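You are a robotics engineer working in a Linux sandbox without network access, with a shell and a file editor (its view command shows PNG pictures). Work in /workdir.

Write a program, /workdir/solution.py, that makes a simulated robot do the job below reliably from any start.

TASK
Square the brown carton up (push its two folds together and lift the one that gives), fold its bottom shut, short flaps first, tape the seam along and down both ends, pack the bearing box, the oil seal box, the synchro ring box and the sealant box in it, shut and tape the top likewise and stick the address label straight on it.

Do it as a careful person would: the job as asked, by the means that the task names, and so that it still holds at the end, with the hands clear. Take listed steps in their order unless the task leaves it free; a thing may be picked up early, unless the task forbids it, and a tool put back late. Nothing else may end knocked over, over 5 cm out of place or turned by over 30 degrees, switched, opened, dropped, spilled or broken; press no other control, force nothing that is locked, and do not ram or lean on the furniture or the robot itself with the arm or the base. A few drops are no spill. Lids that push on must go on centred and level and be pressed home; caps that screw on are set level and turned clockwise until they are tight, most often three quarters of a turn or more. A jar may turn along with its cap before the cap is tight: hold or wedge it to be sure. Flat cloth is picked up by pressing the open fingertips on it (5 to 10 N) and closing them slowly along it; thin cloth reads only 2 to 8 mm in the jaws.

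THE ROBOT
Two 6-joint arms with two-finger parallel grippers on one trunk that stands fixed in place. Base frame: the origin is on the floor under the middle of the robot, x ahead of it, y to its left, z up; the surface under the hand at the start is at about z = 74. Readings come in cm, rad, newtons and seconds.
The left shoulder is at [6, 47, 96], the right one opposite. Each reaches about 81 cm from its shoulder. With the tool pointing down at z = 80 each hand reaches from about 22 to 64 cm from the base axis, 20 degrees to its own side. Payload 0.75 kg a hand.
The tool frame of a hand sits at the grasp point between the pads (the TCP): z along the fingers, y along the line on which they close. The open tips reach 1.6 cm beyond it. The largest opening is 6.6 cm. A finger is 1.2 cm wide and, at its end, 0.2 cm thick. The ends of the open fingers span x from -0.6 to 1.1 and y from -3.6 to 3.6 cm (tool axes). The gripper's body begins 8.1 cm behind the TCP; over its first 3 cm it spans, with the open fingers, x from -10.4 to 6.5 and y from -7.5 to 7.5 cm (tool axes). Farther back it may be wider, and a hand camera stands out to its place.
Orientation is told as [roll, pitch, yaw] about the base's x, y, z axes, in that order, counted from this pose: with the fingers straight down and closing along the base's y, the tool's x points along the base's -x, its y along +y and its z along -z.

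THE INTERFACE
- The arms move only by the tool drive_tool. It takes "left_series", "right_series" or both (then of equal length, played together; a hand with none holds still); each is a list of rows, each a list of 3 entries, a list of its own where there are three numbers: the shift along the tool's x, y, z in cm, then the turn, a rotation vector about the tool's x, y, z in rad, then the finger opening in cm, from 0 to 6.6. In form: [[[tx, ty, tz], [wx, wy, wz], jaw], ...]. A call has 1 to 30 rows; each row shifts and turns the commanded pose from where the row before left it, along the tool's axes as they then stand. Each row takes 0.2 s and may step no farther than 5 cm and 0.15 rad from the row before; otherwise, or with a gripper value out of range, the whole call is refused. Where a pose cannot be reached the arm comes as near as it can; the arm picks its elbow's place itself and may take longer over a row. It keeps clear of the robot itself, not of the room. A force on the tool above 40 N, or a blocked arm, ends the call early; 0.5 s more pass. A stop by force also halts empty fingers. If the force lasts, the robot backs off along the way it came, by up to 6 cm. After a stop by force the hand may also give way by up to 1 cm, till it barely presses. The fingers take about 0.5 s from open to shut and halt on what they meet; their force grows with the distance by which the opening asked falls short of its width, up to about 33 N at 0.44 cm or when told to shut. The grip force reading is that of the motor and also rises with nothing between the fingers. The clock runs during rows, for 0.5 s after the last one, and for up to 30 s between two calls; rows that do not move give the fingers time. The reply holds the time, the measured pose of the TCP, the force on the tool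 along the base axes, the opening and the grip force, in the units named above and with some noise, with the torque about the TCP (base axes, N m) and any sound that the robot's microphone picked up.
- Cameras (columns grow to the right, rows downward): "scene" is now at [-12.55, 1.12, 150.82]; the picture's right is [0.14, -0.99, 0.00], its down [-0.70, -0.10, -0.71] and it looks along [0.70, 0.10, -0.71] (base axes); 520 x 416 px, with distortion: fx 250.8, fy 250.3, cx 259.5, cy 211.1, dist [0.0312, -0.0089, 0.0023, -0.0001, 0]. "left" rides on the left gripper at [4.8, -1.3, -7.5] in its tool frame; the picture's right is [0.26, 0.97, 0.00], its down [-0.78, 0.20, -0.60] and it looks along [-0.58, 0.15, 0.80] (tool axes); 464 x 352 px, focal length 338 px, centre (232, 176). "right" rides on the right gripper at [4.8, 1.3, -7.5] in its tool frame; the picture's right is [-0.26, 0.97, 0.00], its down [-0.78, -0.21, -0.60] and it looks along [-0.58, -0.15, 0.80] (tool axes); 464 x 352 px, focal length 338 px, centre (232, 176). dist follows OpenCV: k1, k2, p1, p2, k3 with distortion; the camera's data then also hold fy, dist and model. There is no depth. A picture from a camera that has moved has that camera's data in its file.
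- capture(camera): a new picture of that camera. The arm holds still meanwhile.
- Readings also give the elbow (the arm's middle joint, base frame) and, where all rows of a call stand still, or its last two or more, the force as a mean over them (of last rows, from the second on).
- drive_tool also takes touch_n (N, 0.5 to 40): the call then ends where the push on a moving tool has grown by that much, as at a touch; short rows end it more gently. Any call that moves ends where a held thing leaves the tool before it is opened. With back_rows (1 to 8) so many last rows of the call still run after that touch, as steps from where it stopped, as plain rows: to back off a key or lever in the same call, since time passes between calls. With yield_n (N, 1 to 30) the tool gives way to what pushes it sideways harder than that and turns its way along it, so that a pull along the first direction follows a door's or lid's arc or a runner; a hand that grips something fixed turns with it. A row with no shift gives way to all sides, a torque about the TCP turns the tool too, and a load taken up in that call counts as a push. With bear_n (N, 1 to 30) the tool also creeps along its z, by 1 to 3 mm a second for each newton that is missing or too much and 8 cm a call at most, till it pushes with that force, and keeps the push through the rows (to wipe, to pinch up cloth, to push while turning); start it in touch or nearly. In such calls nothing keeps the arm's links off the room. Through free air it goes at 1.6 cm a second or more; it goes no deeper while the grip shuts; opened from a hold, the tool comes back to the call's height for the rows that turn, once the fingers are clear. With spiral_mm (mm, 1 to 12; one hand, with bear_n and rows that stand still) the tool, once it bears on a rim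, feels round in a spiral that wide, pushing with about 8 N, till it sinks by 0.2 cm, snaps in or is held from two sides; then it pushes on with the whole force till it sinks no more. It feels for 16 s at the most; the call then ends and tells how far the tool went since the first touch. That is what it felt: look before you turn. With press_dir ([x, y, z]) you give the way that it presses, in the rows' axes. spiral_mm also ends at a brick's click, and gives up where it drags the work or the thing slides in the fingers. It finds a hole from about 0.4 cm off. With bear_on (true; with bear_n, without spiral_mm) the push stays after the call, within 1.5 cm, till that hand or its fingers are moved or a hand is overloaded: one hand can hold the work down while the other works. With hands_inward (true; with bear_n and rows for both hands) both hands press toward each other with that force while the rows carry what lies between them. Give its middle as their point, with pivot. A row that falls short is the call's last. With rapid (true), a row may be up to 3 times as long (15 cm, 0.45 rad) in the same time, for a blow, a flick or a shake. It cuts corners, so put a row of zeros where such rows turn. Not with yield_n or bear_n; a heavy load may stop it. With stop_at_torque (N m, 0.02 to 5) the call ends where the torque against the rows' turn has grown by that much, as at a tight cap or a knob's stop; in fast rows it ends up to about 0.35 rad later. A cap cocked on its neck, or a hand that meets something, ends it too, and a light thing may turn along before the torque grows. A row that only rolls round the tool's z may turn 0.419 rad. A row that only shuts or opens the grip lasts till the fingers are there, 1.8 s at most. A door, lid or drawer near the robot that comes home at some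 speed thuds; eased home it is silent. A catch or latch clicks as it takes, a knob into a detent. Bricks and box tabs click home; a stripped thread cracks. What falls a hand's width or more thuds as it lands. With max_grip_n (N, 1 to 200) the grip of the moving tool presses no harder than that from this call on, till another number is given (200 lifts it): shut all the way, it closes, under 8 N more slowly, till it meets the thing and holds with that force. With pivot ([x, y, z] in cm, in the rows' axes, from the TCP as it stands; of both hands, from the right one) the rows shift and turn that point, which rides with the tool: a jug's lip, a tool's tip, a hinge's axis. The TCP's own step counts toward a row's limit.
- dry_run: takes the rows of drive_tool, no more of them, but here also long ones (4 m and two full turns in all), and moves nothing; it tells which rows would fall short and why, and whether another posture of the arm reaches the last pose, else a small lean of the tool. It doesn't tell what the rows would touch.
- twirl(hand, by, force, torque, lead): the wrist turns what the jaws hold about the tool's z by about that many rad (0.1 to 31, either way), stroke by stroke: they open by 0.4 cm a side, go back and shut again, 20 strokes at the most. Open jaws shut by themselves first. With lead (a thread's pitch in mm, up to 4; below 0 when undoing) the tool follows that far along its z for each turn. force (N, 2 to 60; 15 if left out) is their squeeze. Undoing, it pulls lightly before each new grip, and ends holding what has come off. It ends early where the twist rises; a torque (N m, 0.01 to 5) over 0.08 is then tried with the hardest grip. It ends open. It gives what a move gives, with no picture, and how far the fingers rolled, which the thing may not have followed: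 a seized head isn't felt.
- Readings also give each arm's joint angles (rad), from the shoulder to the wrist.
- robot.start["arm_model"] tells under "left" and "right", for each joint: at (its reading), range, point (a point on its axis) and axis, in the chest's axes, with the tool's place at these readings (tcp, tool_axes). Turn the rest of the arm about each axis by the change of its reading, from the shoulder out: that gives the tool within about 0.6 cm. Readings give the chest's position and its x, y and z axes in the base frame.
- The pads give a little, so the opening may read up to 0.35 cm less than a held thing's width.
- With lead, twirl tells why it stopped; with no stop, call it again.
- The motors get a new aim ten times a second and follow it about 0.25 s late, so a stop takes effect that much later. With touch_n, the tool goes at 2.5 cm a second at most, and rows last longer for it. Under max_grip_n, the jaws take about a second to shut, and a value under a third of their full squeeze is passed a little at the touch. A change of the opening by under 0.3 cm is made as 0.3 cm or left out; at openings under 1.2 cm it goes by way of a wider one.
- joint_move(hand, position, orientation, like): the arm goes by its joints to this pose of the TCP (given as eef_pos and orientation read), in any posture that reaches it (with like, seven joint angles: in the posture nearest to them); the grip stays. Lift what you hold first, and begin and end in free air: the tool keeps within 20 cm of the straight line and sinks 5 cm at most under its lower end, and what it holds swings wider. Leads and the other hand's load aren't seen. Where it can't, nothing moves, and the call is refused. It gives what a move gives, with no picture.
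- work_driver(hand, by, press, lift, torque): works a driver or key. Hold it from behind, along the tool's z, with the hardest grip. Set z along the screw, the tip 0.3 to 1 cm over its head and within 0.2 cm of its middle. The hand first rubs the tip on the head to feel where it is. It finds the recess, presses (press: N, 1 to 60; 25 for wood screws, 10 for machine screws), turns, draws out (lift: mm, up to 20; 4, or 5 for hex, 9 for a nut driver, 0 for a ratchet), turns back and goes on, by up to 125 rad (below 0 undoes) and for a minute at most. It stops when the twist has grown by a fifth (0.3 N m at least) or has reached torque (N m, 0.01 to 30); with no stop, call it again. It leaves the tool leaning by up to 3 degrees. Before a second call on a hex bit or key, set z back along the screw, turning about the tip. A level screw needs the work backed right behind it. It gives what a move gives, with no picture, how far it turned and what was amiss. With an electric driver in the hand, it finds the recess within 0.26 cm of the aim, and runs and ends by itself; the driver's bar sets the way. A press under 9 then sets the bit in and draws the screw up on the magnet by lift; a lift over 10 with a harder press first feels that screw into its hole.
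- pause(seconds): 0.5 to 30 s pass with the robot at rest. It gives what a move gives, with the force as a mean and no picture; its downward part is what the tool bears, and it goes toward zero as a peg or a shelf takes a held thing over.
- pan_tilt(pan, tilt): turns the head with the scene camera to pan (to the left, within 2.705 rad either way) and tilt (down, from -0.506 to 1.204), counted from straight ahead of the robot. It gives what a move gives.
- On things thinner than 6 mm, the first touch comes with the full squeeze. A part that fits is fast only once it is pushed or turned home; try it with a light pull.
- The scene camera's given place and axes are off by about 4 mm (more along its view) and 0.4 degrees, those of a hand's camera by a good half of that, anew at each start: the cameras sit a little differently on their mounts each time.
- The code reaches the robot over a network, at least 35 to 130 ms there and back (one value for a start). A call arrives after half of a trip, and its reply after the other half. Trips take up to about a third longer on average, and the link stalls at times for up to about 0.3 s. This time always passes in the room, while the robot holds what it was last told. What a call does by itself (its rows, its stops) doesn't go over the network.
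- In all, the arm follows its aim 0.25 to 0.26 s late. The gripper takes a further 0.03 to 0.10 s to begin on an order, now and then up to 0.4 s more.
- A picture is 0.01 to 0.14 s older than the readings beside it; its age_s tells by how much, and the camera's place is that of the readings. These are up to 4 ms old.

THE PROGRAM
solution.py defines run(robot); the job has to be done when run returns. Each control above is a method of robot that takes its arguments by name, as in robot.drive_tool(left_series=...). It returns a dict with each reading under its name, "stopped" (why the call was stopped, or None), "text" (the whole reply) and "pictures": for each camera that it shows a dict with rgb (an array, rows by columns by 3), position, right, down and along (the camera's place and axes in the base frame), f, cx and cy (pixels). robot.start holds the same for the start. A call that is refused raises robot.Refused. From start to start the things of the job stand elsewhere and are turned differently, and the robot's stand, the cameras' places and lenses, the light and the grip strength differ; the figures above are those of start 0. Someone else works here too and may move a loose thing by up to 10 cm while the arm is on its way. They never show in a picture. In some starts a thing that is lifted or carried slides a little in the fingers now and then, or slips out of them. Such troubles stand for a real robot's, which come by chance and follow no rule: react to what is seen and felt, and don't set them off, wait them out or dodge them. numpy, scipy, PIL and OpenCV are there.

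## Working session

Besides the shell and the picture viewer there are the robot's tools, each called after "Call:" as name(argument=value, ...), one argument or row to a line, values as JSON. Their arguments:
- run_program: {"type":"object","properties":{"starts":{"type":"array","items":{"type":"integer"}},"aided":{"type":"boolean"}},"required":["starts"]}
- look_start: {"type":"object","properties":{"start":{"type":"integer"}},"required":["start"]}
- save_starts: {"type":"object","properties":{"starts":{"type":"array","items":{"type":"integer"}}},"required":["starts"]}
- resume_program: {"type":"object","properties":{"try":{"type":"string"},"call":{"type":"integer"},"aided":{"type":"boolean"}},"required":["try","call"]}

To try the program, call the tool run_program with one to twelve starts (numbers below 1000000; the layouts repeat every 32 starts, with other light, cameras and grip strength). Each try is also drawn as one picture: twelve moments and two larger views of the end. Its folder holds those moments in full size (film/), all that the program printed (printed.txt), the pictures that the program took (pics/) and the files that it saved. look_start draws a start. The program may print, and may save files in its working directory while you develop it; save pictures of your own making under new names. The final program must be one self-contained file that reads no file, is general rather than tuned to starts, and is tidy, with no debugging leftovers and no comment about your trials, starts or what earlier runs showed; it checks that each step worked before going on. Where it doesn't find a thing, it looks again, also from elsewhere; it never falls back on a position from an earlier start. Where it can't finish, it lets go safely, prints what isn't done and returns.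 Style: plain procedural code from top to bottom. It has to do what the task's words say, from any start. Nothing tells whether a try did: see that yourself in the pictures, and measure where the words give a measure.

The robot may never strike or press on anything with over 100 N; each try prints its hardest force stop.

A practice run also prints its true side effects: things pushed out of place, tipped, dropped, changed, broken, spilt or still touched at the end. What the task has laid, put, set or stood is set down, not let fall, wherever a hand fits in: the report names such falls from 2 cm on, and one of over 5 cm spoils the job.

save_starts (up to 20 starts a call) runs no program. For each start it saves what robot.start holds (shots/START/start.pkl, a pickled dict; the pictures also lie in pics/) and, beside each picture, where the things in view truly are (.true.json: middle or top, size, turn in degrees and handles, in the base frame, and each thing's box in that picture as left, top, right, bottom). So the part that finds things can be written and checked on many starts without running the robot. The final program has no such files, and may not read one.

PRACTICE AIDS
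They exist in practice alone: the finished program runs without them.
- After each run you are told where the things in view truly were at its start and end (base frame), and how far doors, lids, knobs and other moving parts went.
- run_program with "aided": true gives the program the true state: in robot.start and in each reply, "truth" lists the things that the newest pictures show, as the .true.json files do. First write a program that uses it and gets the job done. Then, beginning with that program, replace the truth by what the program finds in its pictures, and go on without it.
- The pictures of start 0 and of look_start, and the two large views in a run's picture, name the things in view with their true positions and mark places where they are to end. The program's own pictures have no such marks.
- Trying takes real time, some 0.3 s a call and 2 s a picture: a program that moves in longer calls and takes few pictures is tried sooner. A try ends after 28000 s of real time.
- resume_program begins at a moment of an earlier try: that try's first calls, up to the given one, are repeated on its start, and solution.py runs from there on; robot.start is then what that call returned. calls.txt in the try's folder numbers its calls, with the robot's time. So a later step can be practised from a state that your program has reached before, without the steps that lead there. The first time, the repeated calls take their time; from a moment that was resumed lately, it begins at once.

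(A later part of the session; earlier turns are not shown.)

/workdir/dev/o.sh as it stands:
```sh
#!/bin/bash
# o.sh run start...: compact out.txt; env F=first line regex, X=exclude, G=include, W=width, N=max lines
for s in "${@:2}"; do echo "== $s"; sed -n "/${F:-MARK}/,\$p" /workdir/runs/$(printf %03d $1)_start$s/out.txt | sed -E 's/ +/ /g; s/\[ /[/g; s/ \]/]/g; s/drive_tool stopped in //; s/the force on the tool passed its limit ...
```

```bash
cd /workdir && for s in 32 37 38 55 63; do echo "== $s"; grep -B7 "right long flap does not" runs/094_start$s/out.txt | sed -E 's/ +/ /g; s/\[ /[/g; s/ \]/]/g; s/ up -?0\/-?(90|0)//; s/\. / /g' | grep -v "^--" | grep -E "steady|right|SAW|STOP" | cut -c1-190; done
```

```text
== 32
#639 SAW [40.9 -12.5] yaw 4 share 0.54 | c [41.1 -12.8 79.2] yaw 4 th 90 bB90 bT-9 fT42 lB90 lT86 rB90 rT86
#648 SAW [40.9 -11.3] yaw 6 share 0.55 walls 92 right -8 far 88 left 44 near 82 | c [41.1 -11.5 79.2] yaw 6 th 90 bT-6 lT86
#652 SAW [40.9 -11.2] yaw 6 share 0.51 | c [41.1 -11.5 79.2] yaw 6 th 90 bB90 bT-6 fB90 fT42 lB90 lT86 rT86
#657 steady c [41.1 -11.5 79.2] yaw 6 th 90 bB90 fB90 fT44 lB90 lT87 rT86 l [36.9 -10.8 90.3] r [45.6 -16.8 92.3]
#660 right c [40.8 -11.9 79.2] yaw 3 th 90 bB90 bT90 fB90 fT44 lT90 rB90 rT93 l [36.6 -11 90.3] r [44.4 -9.5 84.2]
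#662 SAW [40.6 -12.] yaw 2 share 0.45 right 18 | c [40.8 -11.9 79.2] yaw 3 th 90 bB90 bT44 fB90 fT45 lB90 lT87 rT87
Once more, as the right long flap does not fold
== 37
#176 SAW [39.7 -9.7] yaw 3 share 0.54 walls 90 right -3 far 90 left 44 near 84 | c [40 -10.1 86.6] yaw -178 th 89 rB85
#180 SAW [39.8 -9.6] yaw 2 share 0.51 | c [40 -10 86.6] yaw -178 th 89 fB41 fT2 lB87 rB85
#185 steady c [40 -9.9 86.6] yaw -178 th 89 bB4 fB45 fT3 lB87 rB86 l [35.8 -8.9 97.6] r [44 -14.6 100.5]
#188 right c [39.6 -10.3 86.6] yaw 179 th 90 bB88 fB46 fT4 lB90 rB90 l [35.4 -9.1 97.5] r [43.3 -7.9 92.5]
#190 SAW [39.2 -10.1] yaw -2 share 0.48 right 14 | c [39.5 -10.3 86.7] yaw 179 th 90 bB46 fB47 fT3 lB87 rB87
Once more, as the right long flap does not fold
== 38
#186 SAW [39.6 -17.2] yaw 2 share 0.55 walls 87 right 0 far 90 left 33 near 76 | c [39.6 -17.3 86.6] yaw -179 th 87 lB88 rB80
#190 SAW [39.6 -17.2] yaw 2 share 0.53 | c [39.7 -17.3 86.6] yaw -178 th 87 fB30 lB88 rB80
#195 steady c [39.7 -17.3 86.6] yaw -178 th 88 bB2 fB30 fT2 lB88 rB80 l [35.6 -15.2 98.5] r [44 -22.4 99.4]
#198 STOP drive_tool stopped in row 3 (right hand): the force on the tool passed its limit at 40 N (the readings are from after the
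#199 right c [40.2 -15 86.5] yaw -178 up 0/-89 th 90 bB18 fB23 fT15 lB83 rB83 l [35.7 -15.3 98.1] r [44.7 -16.6 98.5]
#201 SAW [39.8 -15.2] yaw 3 share 0.42 right 12 | c [39.9 -15.4 86.7] yaw -179 up 0/-89 th 90 bB9 fB23 fT12 lB83 rB83
Once more, as the right long flap does not fold
== 55
#252 SAW [39.2 -17.8] yaw 4 share 0.49 walls 87 right -2 far 90 left 27 near 75 | c [39.2 -17.8 86.6] yaw -176 th 88 lB88 rB79
#256 SAW [39.2 -17.7] yaw 5 share 0.47 | c [39.2 -17.8 86.6] yaw -176 th 88 fB25 lB88 rB79
#261 steady c [39.3 -17.9 86.6] yaw -176 th 88 fB26 lB88 rB79 l [35.1 -15.6 98.7] r [43.6 -22.7 99.5]
#263 STOP drive_tool stopped in row 5 (right hand): the force on the tool passed its limit at 40 N (the readings are from after the
#265 STOP drive_tool stopped in row 8 (right hand): the force on the tool passed its limit at 40 N (the readings are from after the
#266 right c [39.9 -13.5 86.4] yaw -178 up 0/-89 th 90 bB16 bT-8 fB16 fT17 lB80 rB80 l [35.2 -15.6 98.5] r [44.2 -16.3 99.]
#268 SAW [39.3 -14.1] yaw 3 share 0.39 right 9 | c [39.5 -14.3 86.7] yaw -180 up -0/-89 th 90 bB5 fB16 fT10 lB80 rB80
Once more, as the right long flap does not fold
#285 SAW [39 -16.4] yaw 3 share 0.43 walls 90 right 3 far 82 left 28 near 76 | c [39.2 -16.6 86.6] yaw -177 th 90 bB4 bT-5 lB80 rB80
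#289 SAW [39 -16.3] yaw 3 share 0.43 | c [39.2 -16.6 86.6] yaw -177 th 90 bB4 fB16 fT7 lB80 rB80
#294 steady c [39.2 -16.6 86.6] yaw -177 th 90 bB8 bT-5 fB17 fT7 lB80 rB80 l [35 -14 98.9] r [43.3 -20.8 99.4]
#296 STOP drive_tool stopped in row 4 (right hand): the force on the tool passed its limit at 40 N (the readings are from after the
#298 STOP drive_tool stopped in row 7 (right hand): the force on the tool passed its limit at 40 N (the readings are from after the
#299 right c [40.1 -13.1 86.4] yaw -177 up 0/-89 th 90 bB18 bT-8 fB18 fT18 lB81 rB81 l [35 -14.1 98.2] r [44.3 -15.6 98.9]
#301 SAW [39.2 -13.8] yaw 4 share 0.41 right 9 | c [39.3 -14 86.7] yaw -177 up 0/-89 th 90 bB7 fB18 fT10 lB81 rB81
Once more, as the right long flap does not fold
#318 SAW [39.1 -17.1] yaw 5 share 0.42 walls 92 right 3 far 84 left 90 near 80 | c [39.3 -17.3 86.6] yaw -175 th 90 bB4 bT-4 lB81 rB81
#322 SAW [39.1 -16.9] yaw 5 share 0.45 | c [39.3 -17.3 86.6] yaw -175 th 90 bB4 fB18 fT8 lB81 rB81
#327 steady c [39.3 -17.4 86.6] yaw -175 th 90 bB10 fB19 fT7 lB81 rB81 l [35.1 -16.8 98.4] r [43.5 -21.3 99.4]
#329 STOP drive_tool stopped in row 4 (right hand): the force on the tool passed its limit at 40 N (the readings are from after the
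#331 STOP drive_tool stopped in row 8 (right hand): the force on the tool passed its limit at 40 N (the readings are from after the
#332 right c [40.1 -14.7 86.4] yaw -172 up 0/-89 th 90 bB25 fB27 fT18 lB84 rB84 l [36 -16.7 97.7] r [44.4 -16.2 98.6]
#334 SAW [39.2 -14.8] yaw 7 share 0.45 right 12 | c [39.5 -15.1 86.6] yaw -173 up -0/-88 th 90 bB11 fB29 fT15 lB84 rB84
Once more, as the right long flap does not fold
== 63
#154 SAW [39.5 -10.] yaw 2 share 0.55 walls 88 right -2 far 90 left 42 near 81 | c [39.6 -9.9 86.6] yaw -178 th 88 rB83
#158 SAW [39.5 -9.9] yaw 1 share 0.52 | c [39.6 -9.9 86.6] yaw -178 th 88 fB40 fT5 lB88 rB83
#163 steady c [39.6 -9.8 86.6] yaw -178 th 88 bB4 fB42 fT5 lB88 rB84 l [35.5 -8.9 97.8] r [43.7 -15 100.5]
#166 right c [39 -10.1 86.6] yaw 178 th 89 bB90 fB44 fT6 lB92 rB90 l [34.9 -9.3 97.5] r [42.9 -8.1 92.4]
#168 SAW [39.2 -10.] yaw -4 share 0.47 right 12 | c [39.4 -9.9 86.6] yaw 176 th 90 bB45 fB45 fT6 lB86 rB86
Once more, as the right long flap does not fold
```

```bash
cd /workdir && for s in 33 38 44 55; do echo "== $s"; grep -B9 "short flaps do not stay" runs/094_start$s/out.txt | sed -E 's/ +/ /g; s/\[ /[/g; s/ \]/]/g; s/ up -?0\/-?(90|0)//; s/\. / /g' | grep -v "^--" | cut -c1-190; done
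```

```text
== 33
#671 out c [41.9 -16.4 79.2] yaw -3 th 88 bT-6 fB90 fT-43 lB90 rB90 rT65 l [49.2 -6.6 91.5] r [27.8 -11.4 92.2]
#680 deep c [42.2 -17.5 79.2] yaw 2 th 88 bB90 bT-6 fB90 fT-46 lB90 lT116 rT65 l [47.9 -7.6 91.2] r [35.4 -15 81.5]
#685 SAW [42 -17.4] yaw 2 share 0.52 walls 93 right -6 far 68 left -27 near 57 | c [42.2 -17.5 79.2] yaw 2 th 88 bT-6 lT60 rT65
#689 SAW [42 -17.4] yaw 1 share 0.52 | c [42.1 -17.5 79.2] yaw 2 th 88 bB90 bT-6 fT-28 lT60 rB90 rT65
#701 hold c [41.4 -19.4 79.2] yaw -5 th 88 bB90 bT-17 fB90 fT-43 lT100 rB90 rT96 l [49.1 -9.9 91.5] r [44.6 -19.8 81.8]
#702 left c [41.4 -19.5 79.2] yaw -5 th 88 bB90 bT-17 fB90 fT26 lT101 rB90 rT97 l [47.5 -19.6 91.6] r [44.5 -19.8 81.7]
#704 OUT OF REACH ['left row 1 (row 1: joint 2 at its end (1 is at the shoulder); short']
#704 down c [41.4 -19.5 79.2] yaw -5 th 88 bB90 bT-11 fB90 fT27 lT87 rB90 rT81 l [47.5 -19.6 91.6] r [43.5 -20.1 95.9]
#708 SAW [42.6 -18.] yaw -4 share 0.52 walls 93 right -12 far 68 left -6 near 62 | c [42.7 -18.1 79.2] yaw -5 th 88 bT-11 lT60 rT65
Once more, as the short flaps do not stay under the long one
== 38
#765 out c [40.2 -19.5 79.2] yaw -5 th 89 bT-6 fB90 fT-22 lB90 rB90 rT58 l [48.1 -11.9 91.5] r [26.8 -14.1 92.3]
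#774 deep c [40.6 -21 79.2] yaw 1 th 89 bB90 bT-6 fB90 fT-24 lB90 lT119 rB90 rT58 l [47.4 -12.4 91.4] r [33.8 -18.6 81.5]
#779 SAW [40.5 -21.] yaw 1 share 0.56 walls 92 right -6 far 60 left -22 near 62 | c [40.5 -21.1 79.2] yaw 1 th 89 bB90 bT-6 lB90 lT61 rT58
#783 SAW [40.4 -21.] yaw 1 share 0.53 | c [40.5 -21.1 79.2] yaw 1 th 89 bB90 bT-6 fB90 fT-25 lT61 rB90 rT58
#793 hold c [40 -22.6 79.2] yaw 0 th 89 bB90 bT-20 fB90 fT-26 lT103 rB90 rT94 l [46.9 -14.1 91.3] r [43 -23.4 82.]
#794 OUT OF REACH ['left row 8 (row 8: joint 2 at its end (1 is at the shoulder); short']
#794 left c [40 -22.6 79.2] yaw 0 th 89 bB90 bT-20 fB90 fT20 lT103 rB90 rT94 l [47.4 -20.1 91.7] r [43 -23.5 81.9]
#796 down c [39.8 -22.8 79.2] yaw 2 th 89 bB90 bT-10 fB90 fT21 lT84 rB90 rT80 l [47 -20.3 91.6] r [42.4 -24 96.7]
#800 SAW [40.9 -21.3] yaw -1 share 0.55 walls 92 right -12 far 60 left -3 near 60 | c [40.9 -21.4 79.2] yaw -2 th 89 bT-10 fT-4 lT61 rT58
Once more, as the short flaps do not stay under the long one
== 44
#600 deep c [43 -13.4 79.2] yaw 7 th 90 bB90 bT-7 fB90 fT-29 lB90 lT122 rT54 l [48.4 -3.5 91.4] r [35.6 -11.5 81.7]
#605 SAW [42.8 -13.3] yaw 6 share 0.56 walls 92 right -9 far 56 left -26 near 60 | c [43 -13.4 79.2] yaw 7 th 90 bT-7 lT64
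#609 SAW [42.8 -13.3] yaw 6 share 0.57 | c [43 -13.4 79.2] yaw 7 th 90 bB90 bT-7 fT-26 lT64 rB90 rT54
#622 STOP drive_tool stopped in row 2 (right hand): the force on the tool passed its limit at 42 N (the readings are from after the
#623 hold c [43.6 -14 79.2] yaw 6 th 90 bB90 bT-5 fB90 fT-22 lT106 rB90 rT54 l [49.2 -5.5 92.] r [45.7 -14.6 82.8]
#624 left c [44.1 -14.8 79.2] yaw 2 th 90 bB90 bT-4 fB90 fT5 lT106 rB90 rT54 l [51.3 -12.7 91.7] r [46.1 -15 82.8]
#626 STOP drive_tool stopped in row 7 (left hand): the force on the tool passed its limit at 40 N (the readings are from after the 
#627 down c [44.6 -17.5 79.2] yaw 2 th 90 bB90 bT-8 fB90 fT3 lT64 rB90 rT54 l [52.4 -15.1 91.8] r [45.1 -15.3 97.5]
#631 SAW [44.5 -17.3] yaw 2 share 0.55 walls 90 right -9 far 57 left -12 near 64 | c [44.7 -17.5 79.2] yaw 2 th 90 bT-8 lT64
Once more, as the short flaps do not stay under the long one
== 55
#770 out c [39.1 -19.6 79.2] yaw -1 th 89 bT-12 fB90 fT-20 lB90 rB90 rT62 l [46 -11.7 91.7] r [24.9 -15.2 92.2]
#779 deep c [39.5 -21.1 79.2] yaw 3 th 89 bB90 bT-12 fB90 fT-27 lB90 lT120 rB90 rT62 l [45.6 -12 91.4] r [32.2 -19.2 81.7]
#784 SAW [38.9 -21.2] yaw 2 share 0.49 walls 93 right -14 far 63 left -26 near 63 | c [39.1 -21.3 79.2] yaw 3 th 89 bB90 bT-12 lB90 lT63 rT62
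#788 SAW [39 -21.3] yaw 2 share 0.48 | c [39.1 -21.3 79.2] yaw 3 th 89 bB90 bT-12 fB90 fT-28 lT63 rB90 rT62
#801 OUT OF REACH ['right row 1 (row 1: joint 6 at its end (1 is at the shoulder); shor']
#801 hold c [38.7 -22.3 79.2] yaw 1 th 89 bB90 bT-25 fB90 fT-25 lT103 rB90 rT91 l [45.5 -13.9 91.5] r [41.5 -23.2 82.2]
#802 left c [38.7 -22.4 79.2] yaw 0 th 89 bB90 bT-25 fB90 fT29 lT103 rB90 rT91 l [46.1 -21.1 91.1] r [41.5 -23.4 82.1]
#804 down c [38.5 -23 79.2] yaw 4 th 89 bB90 bT-12 fB90 fT30 lT86 rB90 rT83 l [45.6 -21.4 91.1] r [41.5 -25.2 95.7]
#808 SAW [39.2 -22.] yaw 0 share 0.51 walls 93 right -14 far 64 left 0 near 62 | c [39.4 -22.1 79.2] yaw 0 th 89 bT-12 fT-2 lT63 rT62
Once more, as the short flaps do not stay under the long one
```

```bash
cd /workdir && F="MARK 6" N=45 W=170 dev/o.sh 94 37; F="MARK 6" N=32 W=170 dev/o.sh 94 50 60
```

```text
== 37
MARK 6 turning it over call 316 t 407 cpu 26
#317 SAW [38.8 -10.1] yaw -4 0.37 | c [39.1 -10.2 86.6] yaw 175 th 90 bB90 fB90 lB90 rB90
#323 SAW [38.8 -10] yaw -4 0.38 | c [39 -10.3 86.6] yaw 175 th 90 bB90 fB90 lB90 rB90
#324 (3, 0, 0, 0) c [39 -10.3 86.6] yaw 175 th 90 bB90 fB90 lB90 rB90 l [36 1.3 87.2] r [34.5 -20.8 87.6]
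#325 (0.3, 0, 0, 0) c [39.2 -9.7 86.6] yaw 175 th 90 bB90 fB90 lB90 rB90 l [35.9 -1.3 87.7] r [35.1 -18.2 87.9]
#326 (-3, 0, 0, 0) c [41.9 -10.1 86.6] yaw 174 th 90 bB90 fB90 lB90 rB90 l [38.8 -1.4 87.6] r [37.6 -18.4 87.9]
#327 (-3, 0, 4, 0) c [40.6 -9.8 89.2] yaw 178 up 0/-85 th 90 bB90 fB90 lB90 rB90 l [36.9 -1.6 89.5] r [36.7 -18.1 91.3]
#328 STOP row 4 (right hand): the arm was blocked (hand on something outside); the commanded pose is now the 
#329 (-3, 0, 8, 0) c [36.9 -10.3 89.5] yaw 158 up 13/-75 th 90 bB90 fB90 lB90 rB90 l [37.6 -1.2 96.9] r [31.9 -15.6 95.7]
#330 (-3, 5.0, 8, 45) c [39.2 -8.7 90.3] yaw 177 up 52/-38 th 90 bB90 fB90 lB90 rB90 l [41.7 -0.9 97.1] r [41.1 -17.5 97.8]
#331 (-3, 10.0, 6, 90) c [39 -9.4 89.8] yaw -15 up 83/7 th 90 bB90 fB90 lB90 rB90 l [45 -1.6 93.7] r [45.9 -18.5 94.1]
#332 (-3, 10.0, 2, 90) c [39.1 -9.1 86] yaw -15 up 83/7 th 90 bB90 fB90 lB90 rB90 l [45.7 -1.7 89.8] r [45.5 -18.5 90.2]
#333 (-3, 10.0, -0.3, 90) c [38.7 -8 86.3] yaw -15 up 71/19 th 90 bB90 fB90 lB90 rB90 l [46.5 -1.7 88.9] r [45 -18.3 88]
#334 (-3, 10.0, -1.0, 90) c [38.7 -7.6 86.3] yaw -20 up 63/27 th 90 bB90 fB90 lB90 rB90 l [46.7 -1.6 88.2] r [44.9 -18.2 86.8]
#335 (0, 10.0, 0, 90) c [37.1 -7.8 86.2] yaw -18 up 61/29 th 90 bB90 fB90 lB90 rB90 l [45 -1.6 86.8] r [43.8 -18.4 86.4]
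#336 (4, 10.0, 1.5, 90) c [31.9 -5.6 85.3] yaw -99 up 90/-0 th 90 bB90 fB90 lB90 rB90 l [44.7 1.3 88.7] r [44.4 -22.1 89.4]
#337 (4, 10.0, 16, 90) c [31.9 -5.6 85.3] yaw -99 up 90/-0 th 90 bB90 fB90 lB90 rB90 l [45.9 1.2 103.4] r [44.4 -22.2 103.8]
attitude 0.44 was 0.32
#339 SAW [31.8 -5.6] yaw -1 0.44 | c [31.9 -5.6 85.3] yaw -100 up 90/-0 th 90 bB90 fB90 lB90
#340 SAW [31.7 -5.6] yaw -2 0.44 | c [31.9 -5.6 85.3] yaw -100 up 90/-0 th 90 bB90 fB90 lB90
#345 SAW [31.8 -5.6] yaw -1 0.45 | c [31.9 -5.6 85.3] yaw -98 up 90/-0 th 90 bB90 fB90 lB90
#347 OUT OF REACH ["right row 1 (row 1: the arm would meet the robot's body; short by 1"]
#349 pinch r tip [17.8 -12.9 86.2] miss [0 -0 -0] [-0 -0 0] trim [0 0 0] F [-1 1 2] gap 0.0 q [1.8 0.5 2.1 -1.2 1.4 2.6]
#352 STOP row 3 (right hand):  41 N 
#353 down c [35.1 -9.6 85.3] yaw -9 up 90/0 th 90 bB90 fB90 r [39.8 -29.7 90.5]
attitude 0.25 was 0.29
Once more, as the carton has slipped
#361 SAW [35.6 -14.8] yaw -23 0.28 | c [35.1 -9.6 85.3] yaw -24 up 90/-0 th 90 
#365 SAW [35.5 -14.8] yaw -23 0.29 | c [35.1 -9.6 85.3] yaw -11 up 90/0 th 90 bB90 fB90 lB90
#369 pinch r tip [20 -16.6 86.2] miss [0.1 -0.1 -0] [-0 -0 -0] trim [0 0 0] F [-0 -0 2] gap 0.0 q [1.7 0.6 1.9 -0.9 1.6 2.6]
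#378 down c [42.2 -13 85.6] yaw -43 up 86/-4 th 90 bB90 fB90 fT3 lB90 lT4 rT22 r [40 -29.2 87.7]
attitude 0.23 was 0.29
Once more, as the carton has slipped
#385 SAW [44.5 -15.4] yaw -36 0.32 | c [39.4 -11.6 85.3] yaw 51 up 90/-0 th 90 fB90 rB90 rT8
#389 SAW [44.3 -15.2] yaw -37 0.31 | c [39.4 -11.6 85.3] yaw 45 up 90/-0 th 90 bB90 fB90 lB90 rB90 rT8
#392 pinch r tip [32.5 -16.3 84.1] miss [-0.1 -0.2 -0.6] [-1 0 0] trim [0.3 0.3 1] F [1 7 -5] gap 0.0 q [1.3 0.7 1.7 -1 1.6 2.5]
#401 down c [41.6 -12.9 85.5] yaw -21 up 88/-2 th 90 bB90 fB90 lB90 lT2 rB90 rT20 r [40 -28.6 88.2]
attitude 0.28 was 0.29
Once more, as the carton has slipped
#408 SAW [46.2 -15.4] yaw -28 0.31 | c [41.1 -12.7 85.3] yaw 53 up 89/-0 th 90 fB90 rB90 rT8
#412 SAW [46.3 -15.4] yaw -28 0.31 | c [41.1 -12.7 85.3] yaw 57 up 90/-0 th 90 bB90 fB90 lB90 rB90 rT8
#415 pinch r tip [34.5 -18 84.6] miss [-0 -0.2 -0.2] [-0 0 0] trim [0.2 0.1 0.2] F [-1 -1 3] gap 0.0 q [1.3 0.6 1.9 -1.2 1.4 2.5]
#419 down c [42.5 -13.6 85.4] yaw 33 up 90/-0 th 90 bB90 fB90 lB90 rB90 rT8 r [39 -28.6 89.1]
attitude 0.32 was 0.32
Once more, as the carton has slipped
== 50
MARK 6 turning it over call 306 t 400 cpu 24
#307 SAW [39.6 -14.8] yaw 5 0.47 | c [39.8 -14.9 86.6] yaw -176 th 90 bB90 fB90 rB90
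#312 SAW [39.6 -14.8] yaw 5 0.45 | c [39.8 -14.9 86.6] yaw -176 th 90 bB90 fB90 rB90
#313 (3, 0, 0, 0) c [39.8 -14.9 86.6] yaw -176 th 90 bB90 fB90 rB90 l [35.3 -3.9 87.1] r [36.7 -26.1 87.7]
#314 (0.3, 0, 0, 0) c [39.9 -14.4 86.6] yaw -176 th 90 bB90 fB90 rB90 l [35.5 -6.5 87.6] r [37 -23.5 87.7]
#315 STOP row 4 (left hand):  40 N 
#316 (-3, 0, 0, 0) c [42 -15.3 86.7] yaw -176 up -0/-89 th 90 bB90 fB90 rB90 l [37.5 -7.2 87.4] r [38.8 -24.2 87.8]
#317 STOP row 1 (right hand): the arm was blocked (hand on something outside); the commanded pose is now the 
#318 (-3, 0, 4, 0) c [41.4 -15.3 90.1] yaw -174 up 0/-84 th 90 bB90 fB90 rB90 l [36.6 -7.5 90] r [38.4 -24.1 92.1]
#319 STOP row 4 (right hand): the arm was blocked (hand on something outside); the commanded pose is now the 
#320 (-3, 0, 8, 0) c [40.6 -15.6 91] yaw -175 up 19/-71 th 90 bB90 fB90 rB90 l [36.2 -7.6 95] r [38.1 -24.4 96.1]
#321 STOP row 1 (right hand): the arm was blocked (hand on something outside); the commanded pose is now the 
#322 (-3, 4.962500000000002, 8, 45) c [38.8 -15.5 86.6] yaw -175 th 90 bB90 fB90 rB90 l [36.9 -9.6 99.4] r [38.5 -20.6 96.5]
#323 (-3, 9.925000000000004, 6, 90) c [41.6 -14.6 86.6] yaw -176 th 90 bB90 bT-5 fB90 rB90 l [44.6 -9.6 97.6] r [45.5 -19.3 97.3]
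#324 STOP row 2 (right hand):  40 N 
#325 STOP row 6 (right hand):  42 N 
#326 STOP row 6 (right hand):  42 N 
#326 (-3, 9.925000000000004, 2, 90) c [42 -14.8 86.6] yaw -176 th 90 bB90 fB90 rB90 l [44.9 -9.5 97.8] r [45.9 -19.7 97.6]
#327 STOP row 6 (right hand):  40 N 
#328 STOP row 6 (right hand):  40 N 
#329 STOP row 7 (right hand):  40 N 
#329 (-3, 9.925000000000004, -0.3, 90) c [42.5 -14.8 86.6] yaw -177 th 90 bB90 fB90 rB90 l [45.5 -9.3 97.9] r [46.6 -20.1 97.7]
#330 STOP row 7 (right hand):  42 N 
#331 STOP row 6 (right hand):  40 N 
#332 STOP row 7 (right hand):  43 N 
#332 (-3, 9.925000000000004, -1.0, 90) c [42.8 -14.8 86.6] yaw -176 th 90 bB90 fB90 rB90 l [45.9 -9.2 98] r [47.1 -20.3 97.7]
#333 STOP row 7 (right hand):  40 N 
#334 STOP row 7 (right hand):  40 N 
#335 STOP row 7 (right hand):  40 N 
#335 (0, 9.925000000000004, 0, 90) c [42.8 -14.8 86.6] yaw -176 th 90 bB90 fB90 rB90 l [45.9 -7.9 97.2] r [47.6 -20.8 97.5]
#336 STOP row 6 (right hand):  44 N 
#337 STOP row 6 (right hand):  48 N 
== 60
MARK 6 turning it over call 306 t 394 cpu 23
#307 SAW [43.8 -16.6] yaw 6 0.40 | c [44 -16.8 86.6] yaw -175 th 90 bB90 fB90 rB90
#312 SAW [43.9 -16.6] yaw 6 0.40 | c [44 -16.9 86.6] yaw -175 th 90 bB90 fB90 fT6 rB90
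#313 (3, 0, 0, 0) c [44 -16.8 86.6] yaw -175 th 90 bB90 fB90 fT6 rB90 l [39.2 -5.7 86.8] r [41.2 -27.9 87.7]
#314 (0.3, 0, 0, 0) c [44 -16.9 86.6] yaw -175 th 90 bB90 fB90 fT6 rB90 l [39.5 -8.5 87.7] r [41.3 -25.2 87.7]
#315 (-3, 0, 0, 0) c [46 -17.9 86.6] yaw -175 th 90 bB90 fB90 fT4 rB90 l [41.5 -9.6 87.7] r [43.4 -26.1 87.7]
#316 (-3, 0, 4, 0) c [44.3 -18.1 88.4] yaw -175 up -0/-71 th 90 bB90 fB90 fT3 rB90 l [39.9 -10 87] r [41.7 -25.3 91.8]
#317 STOP row 4 (left hand):  40 N 
#318 (-3, 0, 8, 0) c [44.6 -18 95.5] yaw -177 up -1/-80 th 90 bB90 fB90 fT5 rB90 l [40.3 -9.7 98.1] r [41.9 -26 95.6]
#319 (-3, 2.849999999999998, 8, 45) c [45.2 -18.4 93.9] yaw -175 up 43/-47 th 90 bB90 fB90 fT5 rB90 l [42.8 -9.9 99.1] r [44.6 -26.2 96.4]
#320 (-3, 5.699999999999996, 6, 90) c [44.2 -19.1 90.8] yaw 162 up 87/-3 th 90 bB90 fB90 fT5 rB90 l [45 -10.1 96.9] r [46.8 -26.3 93.2]
#321 (-3, 5.699999999999996, 2, 90) c [45.7 -18.6 86.4] yaw 90 up 81/-0 th 90 bB90 fB90 fT5 rB90 l [48.1 -8.4 91.2] r [47 -26.3 89.9]
#322 (-3, 5.699999999999996, -0.3, 90) c [44.6 -18.4 85.5] yaw 101 up 89/-0 th 90 bB90 fB90 fT5 rB90 l [46.1 -9.4 88.2] r [47 -25.8 88]
#323 (-3, 5.699999999999996, -1.0, 90) c [44.4 -18.5 85.3] yaw -82 up 90/-0 th 90 bB90 fB90 fT5 rB90 l [45.4 -9.6 87.1] r [47.2 -25.7 87.5]
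#324 (0, 5.699999999999996, 0, 90) c [43 -17.6 85.3] yaw -76 up 90/-0 th 90 bB90 fB90 fT5 rB90 l [42.9 -8.8 85.5] r [46.4 -24.7 87.4]
#325 (4, 5.699999999999996, 1.5, 90) c [43 -17.6 85.3] yaw -79 up 90/-0 th 90 bB90 fB90 fT5 rB90 l [44.2 -4.7 88.9] r [47 -28.2 88.8]
#326 (4, 5.699999999999996, 16, 90) c [43 -17.6 85.3] yaw -79 up 90/-0 th 90 bB90 fB90 fT5 rB90 l [44.6 -4.5 103.3] r [47.4 -28.2 103.6]
attitude 0.52 was 0.21
#328 SAW [42.8 -17.3] yaw 17 0.51 | c [43 -17.6 85.3] yaw -82 up 90/-0 th 90 fT5
#329 SAW [42.8 -17.3] yaw 17 0.53 | c [43 -17.6 85.3] yaw -82 up 90/-0 th 90 fT5
#334 SAW [42.8 -17.3] yaw 17 0.52 | c [43 -17.6 85.3] yaw -82 up 90/-0 th 90 fT5
#336 OUT OF REACH ['right row 1 (row 1: joint 6 at its end (1 is at the shoulder); shor']
#338 pinch r tip [33.6 -27.9 86.2] miss [0.1 0.1 -0.1] [0 0 0] trim [0 0 0] F [-3 -2 3] gap 0.24 q [1 0.2 2.8 -2.4 1.1 3.1]
#339 STOP row 18 (right hand):  40 N 
#346 STOP row 1 (right hand):  40 N 
#347 down c [46.8 -21.7 86.5] yaw -5 up 45/43 th 90 bT4 fT5 rT2 r [40.1 -30.6 92.4]
attitude 0.24 was 0.20
#351 SAW [48.4 -22] yaw 3 0.22 | c [49 -20.6 82.8] yaw 4 up 21/69 th 90 bB90 fT5 lB90
#355 SAW [48.8 -20.9] yaw -2 0.20 | c [49 -20.6 82.8] yaw 4 up 21/69 th 90 fT5
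#357 SAW [48.8 -21.1] yaw 2 0.23 | c [49 -20.6 82.8] yaw 4 up 21/69 th 90 fT5
#359 SAW [48.5 -21.1] yaw 5 0.20 | c [49 -20.6 82.8] yaw 4 up 21/69 th 90 fT5
Stopped, as the carton is nowhere to be seen 
```

```bash
cd /workdir; for r in 091 092 093; do ls -d runs/${r}_* | tr '\n' ' '; done
```

```text
runs/091_start0 runs/091_start1 runs/091_start2 runs/091_start4 runs/091_start5 runs/091_start7 runs/092_start0 runs/092_start1 runs/092_start18 runs/092_start2 runs/092_start23 runs/092_start4 runs/092_start5 runs/092_start7 runs/092_start8 runs/092_start9 runs/093_start1 runs/093_start18 runs/093_start28 runs/093_start4 runs/093_start5 runs/093_start55 runs/093_start6 
```

```bash
cd /workdir && for s in 32 33 34 38 41 44 52 55 63; do echo "== $s"; sed -n '/MARK 6/,/MARK 7/p' runs/094_start$s/out.txt | sed -E 's/ +/ /g; s/\[ /[/g; s/ \]/]/g; s/\. / /g; s/ [bflr][BT]-?[0-9]+//g; s/ th 90//; s/drive_tool stopped in //; s/\(the readings.*//; s/; the commanded.*//; s/([0-9]\.[0-9])[0-9]+/\1/g' | grep -E "\(-3, 0|, 8, 45|6, 90|STOP|1.5, 90" | cut -c1-130; done
```

```text
== 32
#286 (-3, 0, 0, 0) c [44.1 -10.2 86.6] yaw -177 up -0/-90 l [39.8 -2.1 87.7] r [41 -18.5 87.8]
#287 (-3, 0, 4, 0) c [43.4 -10.6 89.4] yaw -178 up 0/-87 l [39.3 -2.3 90.] r [40.2 -18.4 91.]
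#288 (-3, 0, 8, 0) c [42.9 -10.6 94.5] yaw -178 up -0/-90 l [38.8 -2.4 95.7] r [39.7 -18.5 95.7]
#289 (-3, 3.9, 8, 45) c [42.9 -10.8 93.1] yaw -174 up 44/-46 l [40.7 -2.4 96.9] r [42.5 -18.6 96.3]
#290 (-3, 7.8, 6, 90) c [43.6 -10.7 90.5] yaw 146 up 87/-2 l [44.9 -2.1 94.6] r [46 -18.2 93.7]
#295 (4, 7.8, 1.5, 90) c [43.3 -9.9 85.3] yaw -73 up 89/0 l [44.7 2.5 88.9] r [46.5 -21.2 88.4]
#296 (4, 7.8, 16, 90) c [43.3 -9.9 85.3] yaw -73 up 89/0 l [45.3 2.4 103.3] r [47.1 -21.1 103.2]
== 33
#307 (-3, 0, 0, 0) c [46.5 -11.5 86.6] yaw -173 up -0/-90 l [41.8 -3.5 87.7] r [43.8 -19.4 87.7]
#308 (-3, 0, 4, 0) c [45.3 -11.9 89.] yaw -175 up 1/-81 l [40.7 -3.8 89.] r [42.4 -19.2 91.4]
#309 (-3, 0, 8, 0) c [45.1 -12.1 94.4] yaw -175 up 0/-88 l [40.5 -4 95.3] r [42.3 -19.5 95.6]
#310 (-3, 2.6, 8, 45) c [44.6 -12.9 93.5] yaw -175 up 44/-45 l [40.8 -4.6 97.4] r [44.9 -19.8 96.5]
#311 (-3, 5.3, 6, 90) c [44.9 -13.2 91.] yaw 131 up 85/-3 l [45.4 -4 96.6] r [47.2 -20.1 93.]
#316 (4, 5.3, 1.5, 90) c [43.4 -11.5 85.3] yaw -76 up 88/0 th 88 l [44.5 1.5 88.9] r [47.3 -22.1 88.7]
#317 (4, 5.3, 16, 90) c [43.4 -11.5 85.3] yaw -76 up 88/0 th 88 l [44.9 1.4 103.5] r [47.6 -22.1 103.2]
== 34
#280 (-3, 0, 0, 0) c [45.9 -11.3 86.6] yaw 178 up -0/-90 l [42.3 -3.2 87.8] r [41.7 -18.9 87.7]
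#281 (-3, 0, 4, 0) c [45.1 -11.3 89.5] yaw 178 up 0/-86 l [41.5 -3.2 90.1] r [41 -18.6 91.1]
#282 (-3, 0, 8, 0) c [44.5 -11.3 94.6] yaw 178 up -0/-88 l [41 -3.4 95.5] r [40.3 -18.6 95.9]
#283 (-3, 2.9, 8, 45) c [44.7 -11 93.8] yaw 179 up 44/-46 l [43.5 -3.2 97.1] r [42.7 -18.5 96.3]
#284 (-3, 5.9, 6, 90) c [44.6 -11.2 91.4] yaw 137 up 89/-1 l [45.8 -3.4 94.4] r [45.8 -18.6 94.]
#289 (4, 5.9, 1.5, 90) c [44.4 -11.2 85.3] yaw -85 up 90/0 l [46 0.8 88.7] r [45.8 -23.1 88.8]
#290 (4, 5.9, 16, 90) c [44.4 -11.2 85.3] yaw -85 up 90/0 l [46.5 0.5 103.4] r [46 -23.1 103.5]
== 38
#440 (-3, 0, 0, 0) c [47.2 -15.5 86.6] yaw -175 up -0/-90 th 89 l [42.6 -8 87.8] r [44.4 -23.2 87.5]
#441 (-3, 0, 4, 0) c [46.4 -15.7 89.4] yaw -172 up -1/-82 th 89 l [41.5 -8.4 89.4] r [43.9 -23.3 91.2]
#442 (-3, 0, 8, 0) c [45.9 -15.7 94.7] yaw -171 up -1/-88 th 89 l [41 -8.7 95.5] r [43.6 -23.5 95.8]
#443 (-3, 2.5, 8, 45) c [45.9 -15.3 94.6] yaw -168 up 44/-46 th 89 l [43.1 -8.3 97.1] r [45.7 -23 96.7]
#444 (-3, 5.0, 6, 90) c [45.8 -15.3 92.3] yaw -104 up 88/-1 th 89 l [45 -7.9 93.9] r [48.1 -22.5 94.4]
#449 (4, 5.0, 1.5, 90) c [45.4 -14.4 85.3] yaw -80 up 89/0 th 89 l [44.3 -2.5 89.4] r [48.3 -25.7 88.4]
#450 (4, 5.0, 16, 90) c [45.4 -14.4 85.3] yaw -80 up 89/0 th 89 l [45 -2.7 103.4] r [49.6 -25.8 103.3]
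== 41
#345 (-3, 0, 0, 0) c [43.9 -16.5 86.6] yaw -176 up 0/-90 l [39.5 -9.3 87.6] r [40.9 -25.1 87.6]
#346 (-3, 0, 4, 0) c [42.8 -16.7 89.5] yaw -174 up 0/-83 l [38.2 -9.7 89.5] r [40.1 -25.3 91.4]
#347 (-3, 0, 8, 0) c [42.1 -16.7 94.7] yaw -172 up 1/-87 l [37.4 -10.2 96.] r [39.7 -25.6 95.5]
#348 (-3, 3.9, 8, 45) c [44.3 -15.1 94.] yaw -170 up 44/-43 l [42.6 -8.8 97.5] r [41.9 -23.9 96.3]
#349 (-3, 7.9, 6, 90) c [45.9 -14.6 90.6] yaw -134 up 85/-3 l [45.6 -7.7 92.2] r [46.9 -23.4 95.1]
#354 (4, 7.9, 1.5, 90) c [44.5 -14.9 85.3] yaw -86 up 90/-0 l [43.9 -3.8 89.2] r [47.3 -27.3 88.8]
#355 (4, 7.9, 16, 90) c [44.5 -14.9 85.3] yaw -97 up 90/-0 l [44.5 -4 103.5] r [48 -27.3 103.3]
== 44
#300 (-3, 0, 0, 0) c [42.3 -9.4 86.6] yaw 177 up 0/-90 l [38.9 -1.4 87.8] r [38.2 -16.7 87.8]
#301 (-3, 0, 4, 0) c [41.8 -9.2 89.5] yaw 178 up -0/-88 l [38.3 -1.3 90.3] r [37.8 -16.6 90.9]
#302 (-3, 0, 8, 0) c [41.2 -8.9 94.6] yaw -180 up -0/-90 l [37.4 -1.4 95.7] r [37.4 -16.6 95.6]
#303 (-3, 4.6, 8, 45) c [43.4 -8.1 93.9] yaw -177 up 44/-46 l [41.3 -0.9 96.5] r [40.9 -15.9 96.8]
#304 (-3, 9.3, 6, 90) c [45.5 -8.9 91.] yaw -98 up 89/-0 l [44.2 -1.4 93.2] r [47 -16.4 94.8]
#309 (4, 9.3, 1.5, 90) c [45.1 -8.7 85.3] yaw -81 up 90/0 l [45.5 3 89.2] r [46.3 -20.6 88.8]
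#310 (4, 9.3, 16, 90) c [45.1 -8.7 85.3] yaw -81 up 90/0 l [45.9 2.9 103.4] r [46.5 -20.7 103.6]
#326 STOP row 1 (right hand): the force on the tool passed its limit at 40 N 
== 52
#280 (-3, 0, 0, 0) c [43.7 -11.2 86.6] yaw -176 up -0/-90 l [39.4 -3.2 87.7] r [40.8 -19.8 87.8]
#281 (-3, 0, 4, 0) c [42.3 -11.3 89.3] yaw -173 up -0/-87 l [37.7 -3.6 90.] r [39.7 -19.9 90.9]
#282 (-3, 0, 8, 0) c [41.5 -11.3 94.3] yaw -172 up 1/-89 l [37 -4 95.5] r [39.1 -20 95.5]
#283 (-3, 4.3, 8, 45) c [43.2 -10.3 93.4] yaw -170 up 43/-47 l [41.4 -2.8 96.6] r [42.1 -19.1 96.7]
#284 (-3, 8.6, 6, 90) c [44.1 -10.3 90.6] yaw -114 up 87/-2 l [44.1 -2.2 92.8] r [47.4 -18.6 95.2]
#289 (4, 8.6, 1.5, 90) c [43.4 -10 85.3] yaw -68 up 90/0 l [43.8 1.8 89.3] r [47.3 -21.7 88.7]
#290 (4, 8.6, 16, 90) c [43.4 -10 85.3] yaw -80 up 90/0 l [44.3 1.6 103.5] r [47.8 -21.7 103.3]
== 55
#467 (-3, 0, 0, 0) c [44.7 -17.6 86.6] yaw -174 up -0/-90 th 89 l [40.1 -10 87.7] r [41.9 -25.5 87.6]
#468 (-3, 0, 4, 0) c [43.9 -17.9 89.3] yaw -174 up -0/-81 th 89 l [39.3 -10.1 89.] r [41.1 -25.5 91.5]
#469 (-3, 0, 8, 0) c [43.2 -17.6 94.8] yaw -172 up 0/-88 th 89 l [38.4 -10.5 96.2] r [40.7 -25.5 95.5]
#470 (-3, 3.5, 8, 45) c [44 -16.9 94.2] yaw -169 up 45/-45 th 89 l [41.2 -9.7 96.7] r [43.7 -24.6 96.7]
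#471 (-3, 7.1, 6, 90) c [44.9 -17.2 92.] yaw -49 up 89/0 th 89 l [43.3 -9.5 94.] r [47.8 -24.1 94.4]
#476 (4, 7.1, 1.5, 90) c [44.8 -16 85.3] yaw -85 up 89/-0 th 89 l [43.9 -3.8 89.2] r [47.8 -27.2 88.4]
#477 (4, 7.1, 16, 90) c [44.8 -16 85.3] yaw -85 up 89/-0 th 89 l [44.1 -4 103.4] r [48.5 -27.2 103.5]
== 63
#309 (-3, 0, 0, 0) c [43.8 -11.9 86.6] yaw 174 up 0/-90 l [41.1 -3.4 87.8] r [39.4 -19.6 87.8]
#310 (-3, 0, 4, 0) c [43 -11.5 89.6] yaw 177 up 0/-88 l [40 -3.3 90.4] r [38.8 -19.4 91.1]
#311 (-3, 0, 8, 0) c [42.5 -11.2 94.5] yaw 177 up 0/-89 l [39.5 -3.3 95.9] r [38.3 -19.2 95.6]
#312 (-3, 4.0, 8, 45) c [43.3 -10.4 92.7] yaw 179 up 43/-46 l [43 -2.6 96.3] r [40.4 -18.5 96.5]
#313 (-3, 8.1, 6, 90) c [44.2 -11 89.9] yaw -148 up 88/-2 l [45.2 -3.1 92.7] r [46.4 -19.4 95.1]
#318 (4, 8.1, 1.5, 90) c [43.4 -11.4 85.3] yaw -90 up 90/0 l [45.8 0 88.9] r [45.4 -23.7 88.9]
#319 (4, 8.1, 16, 90) c [43.4 -11.4 85.3] yaw -90 up 90/0 l [46.2 -0.2 103.3] r [45.7 -23.8 103.4]
```

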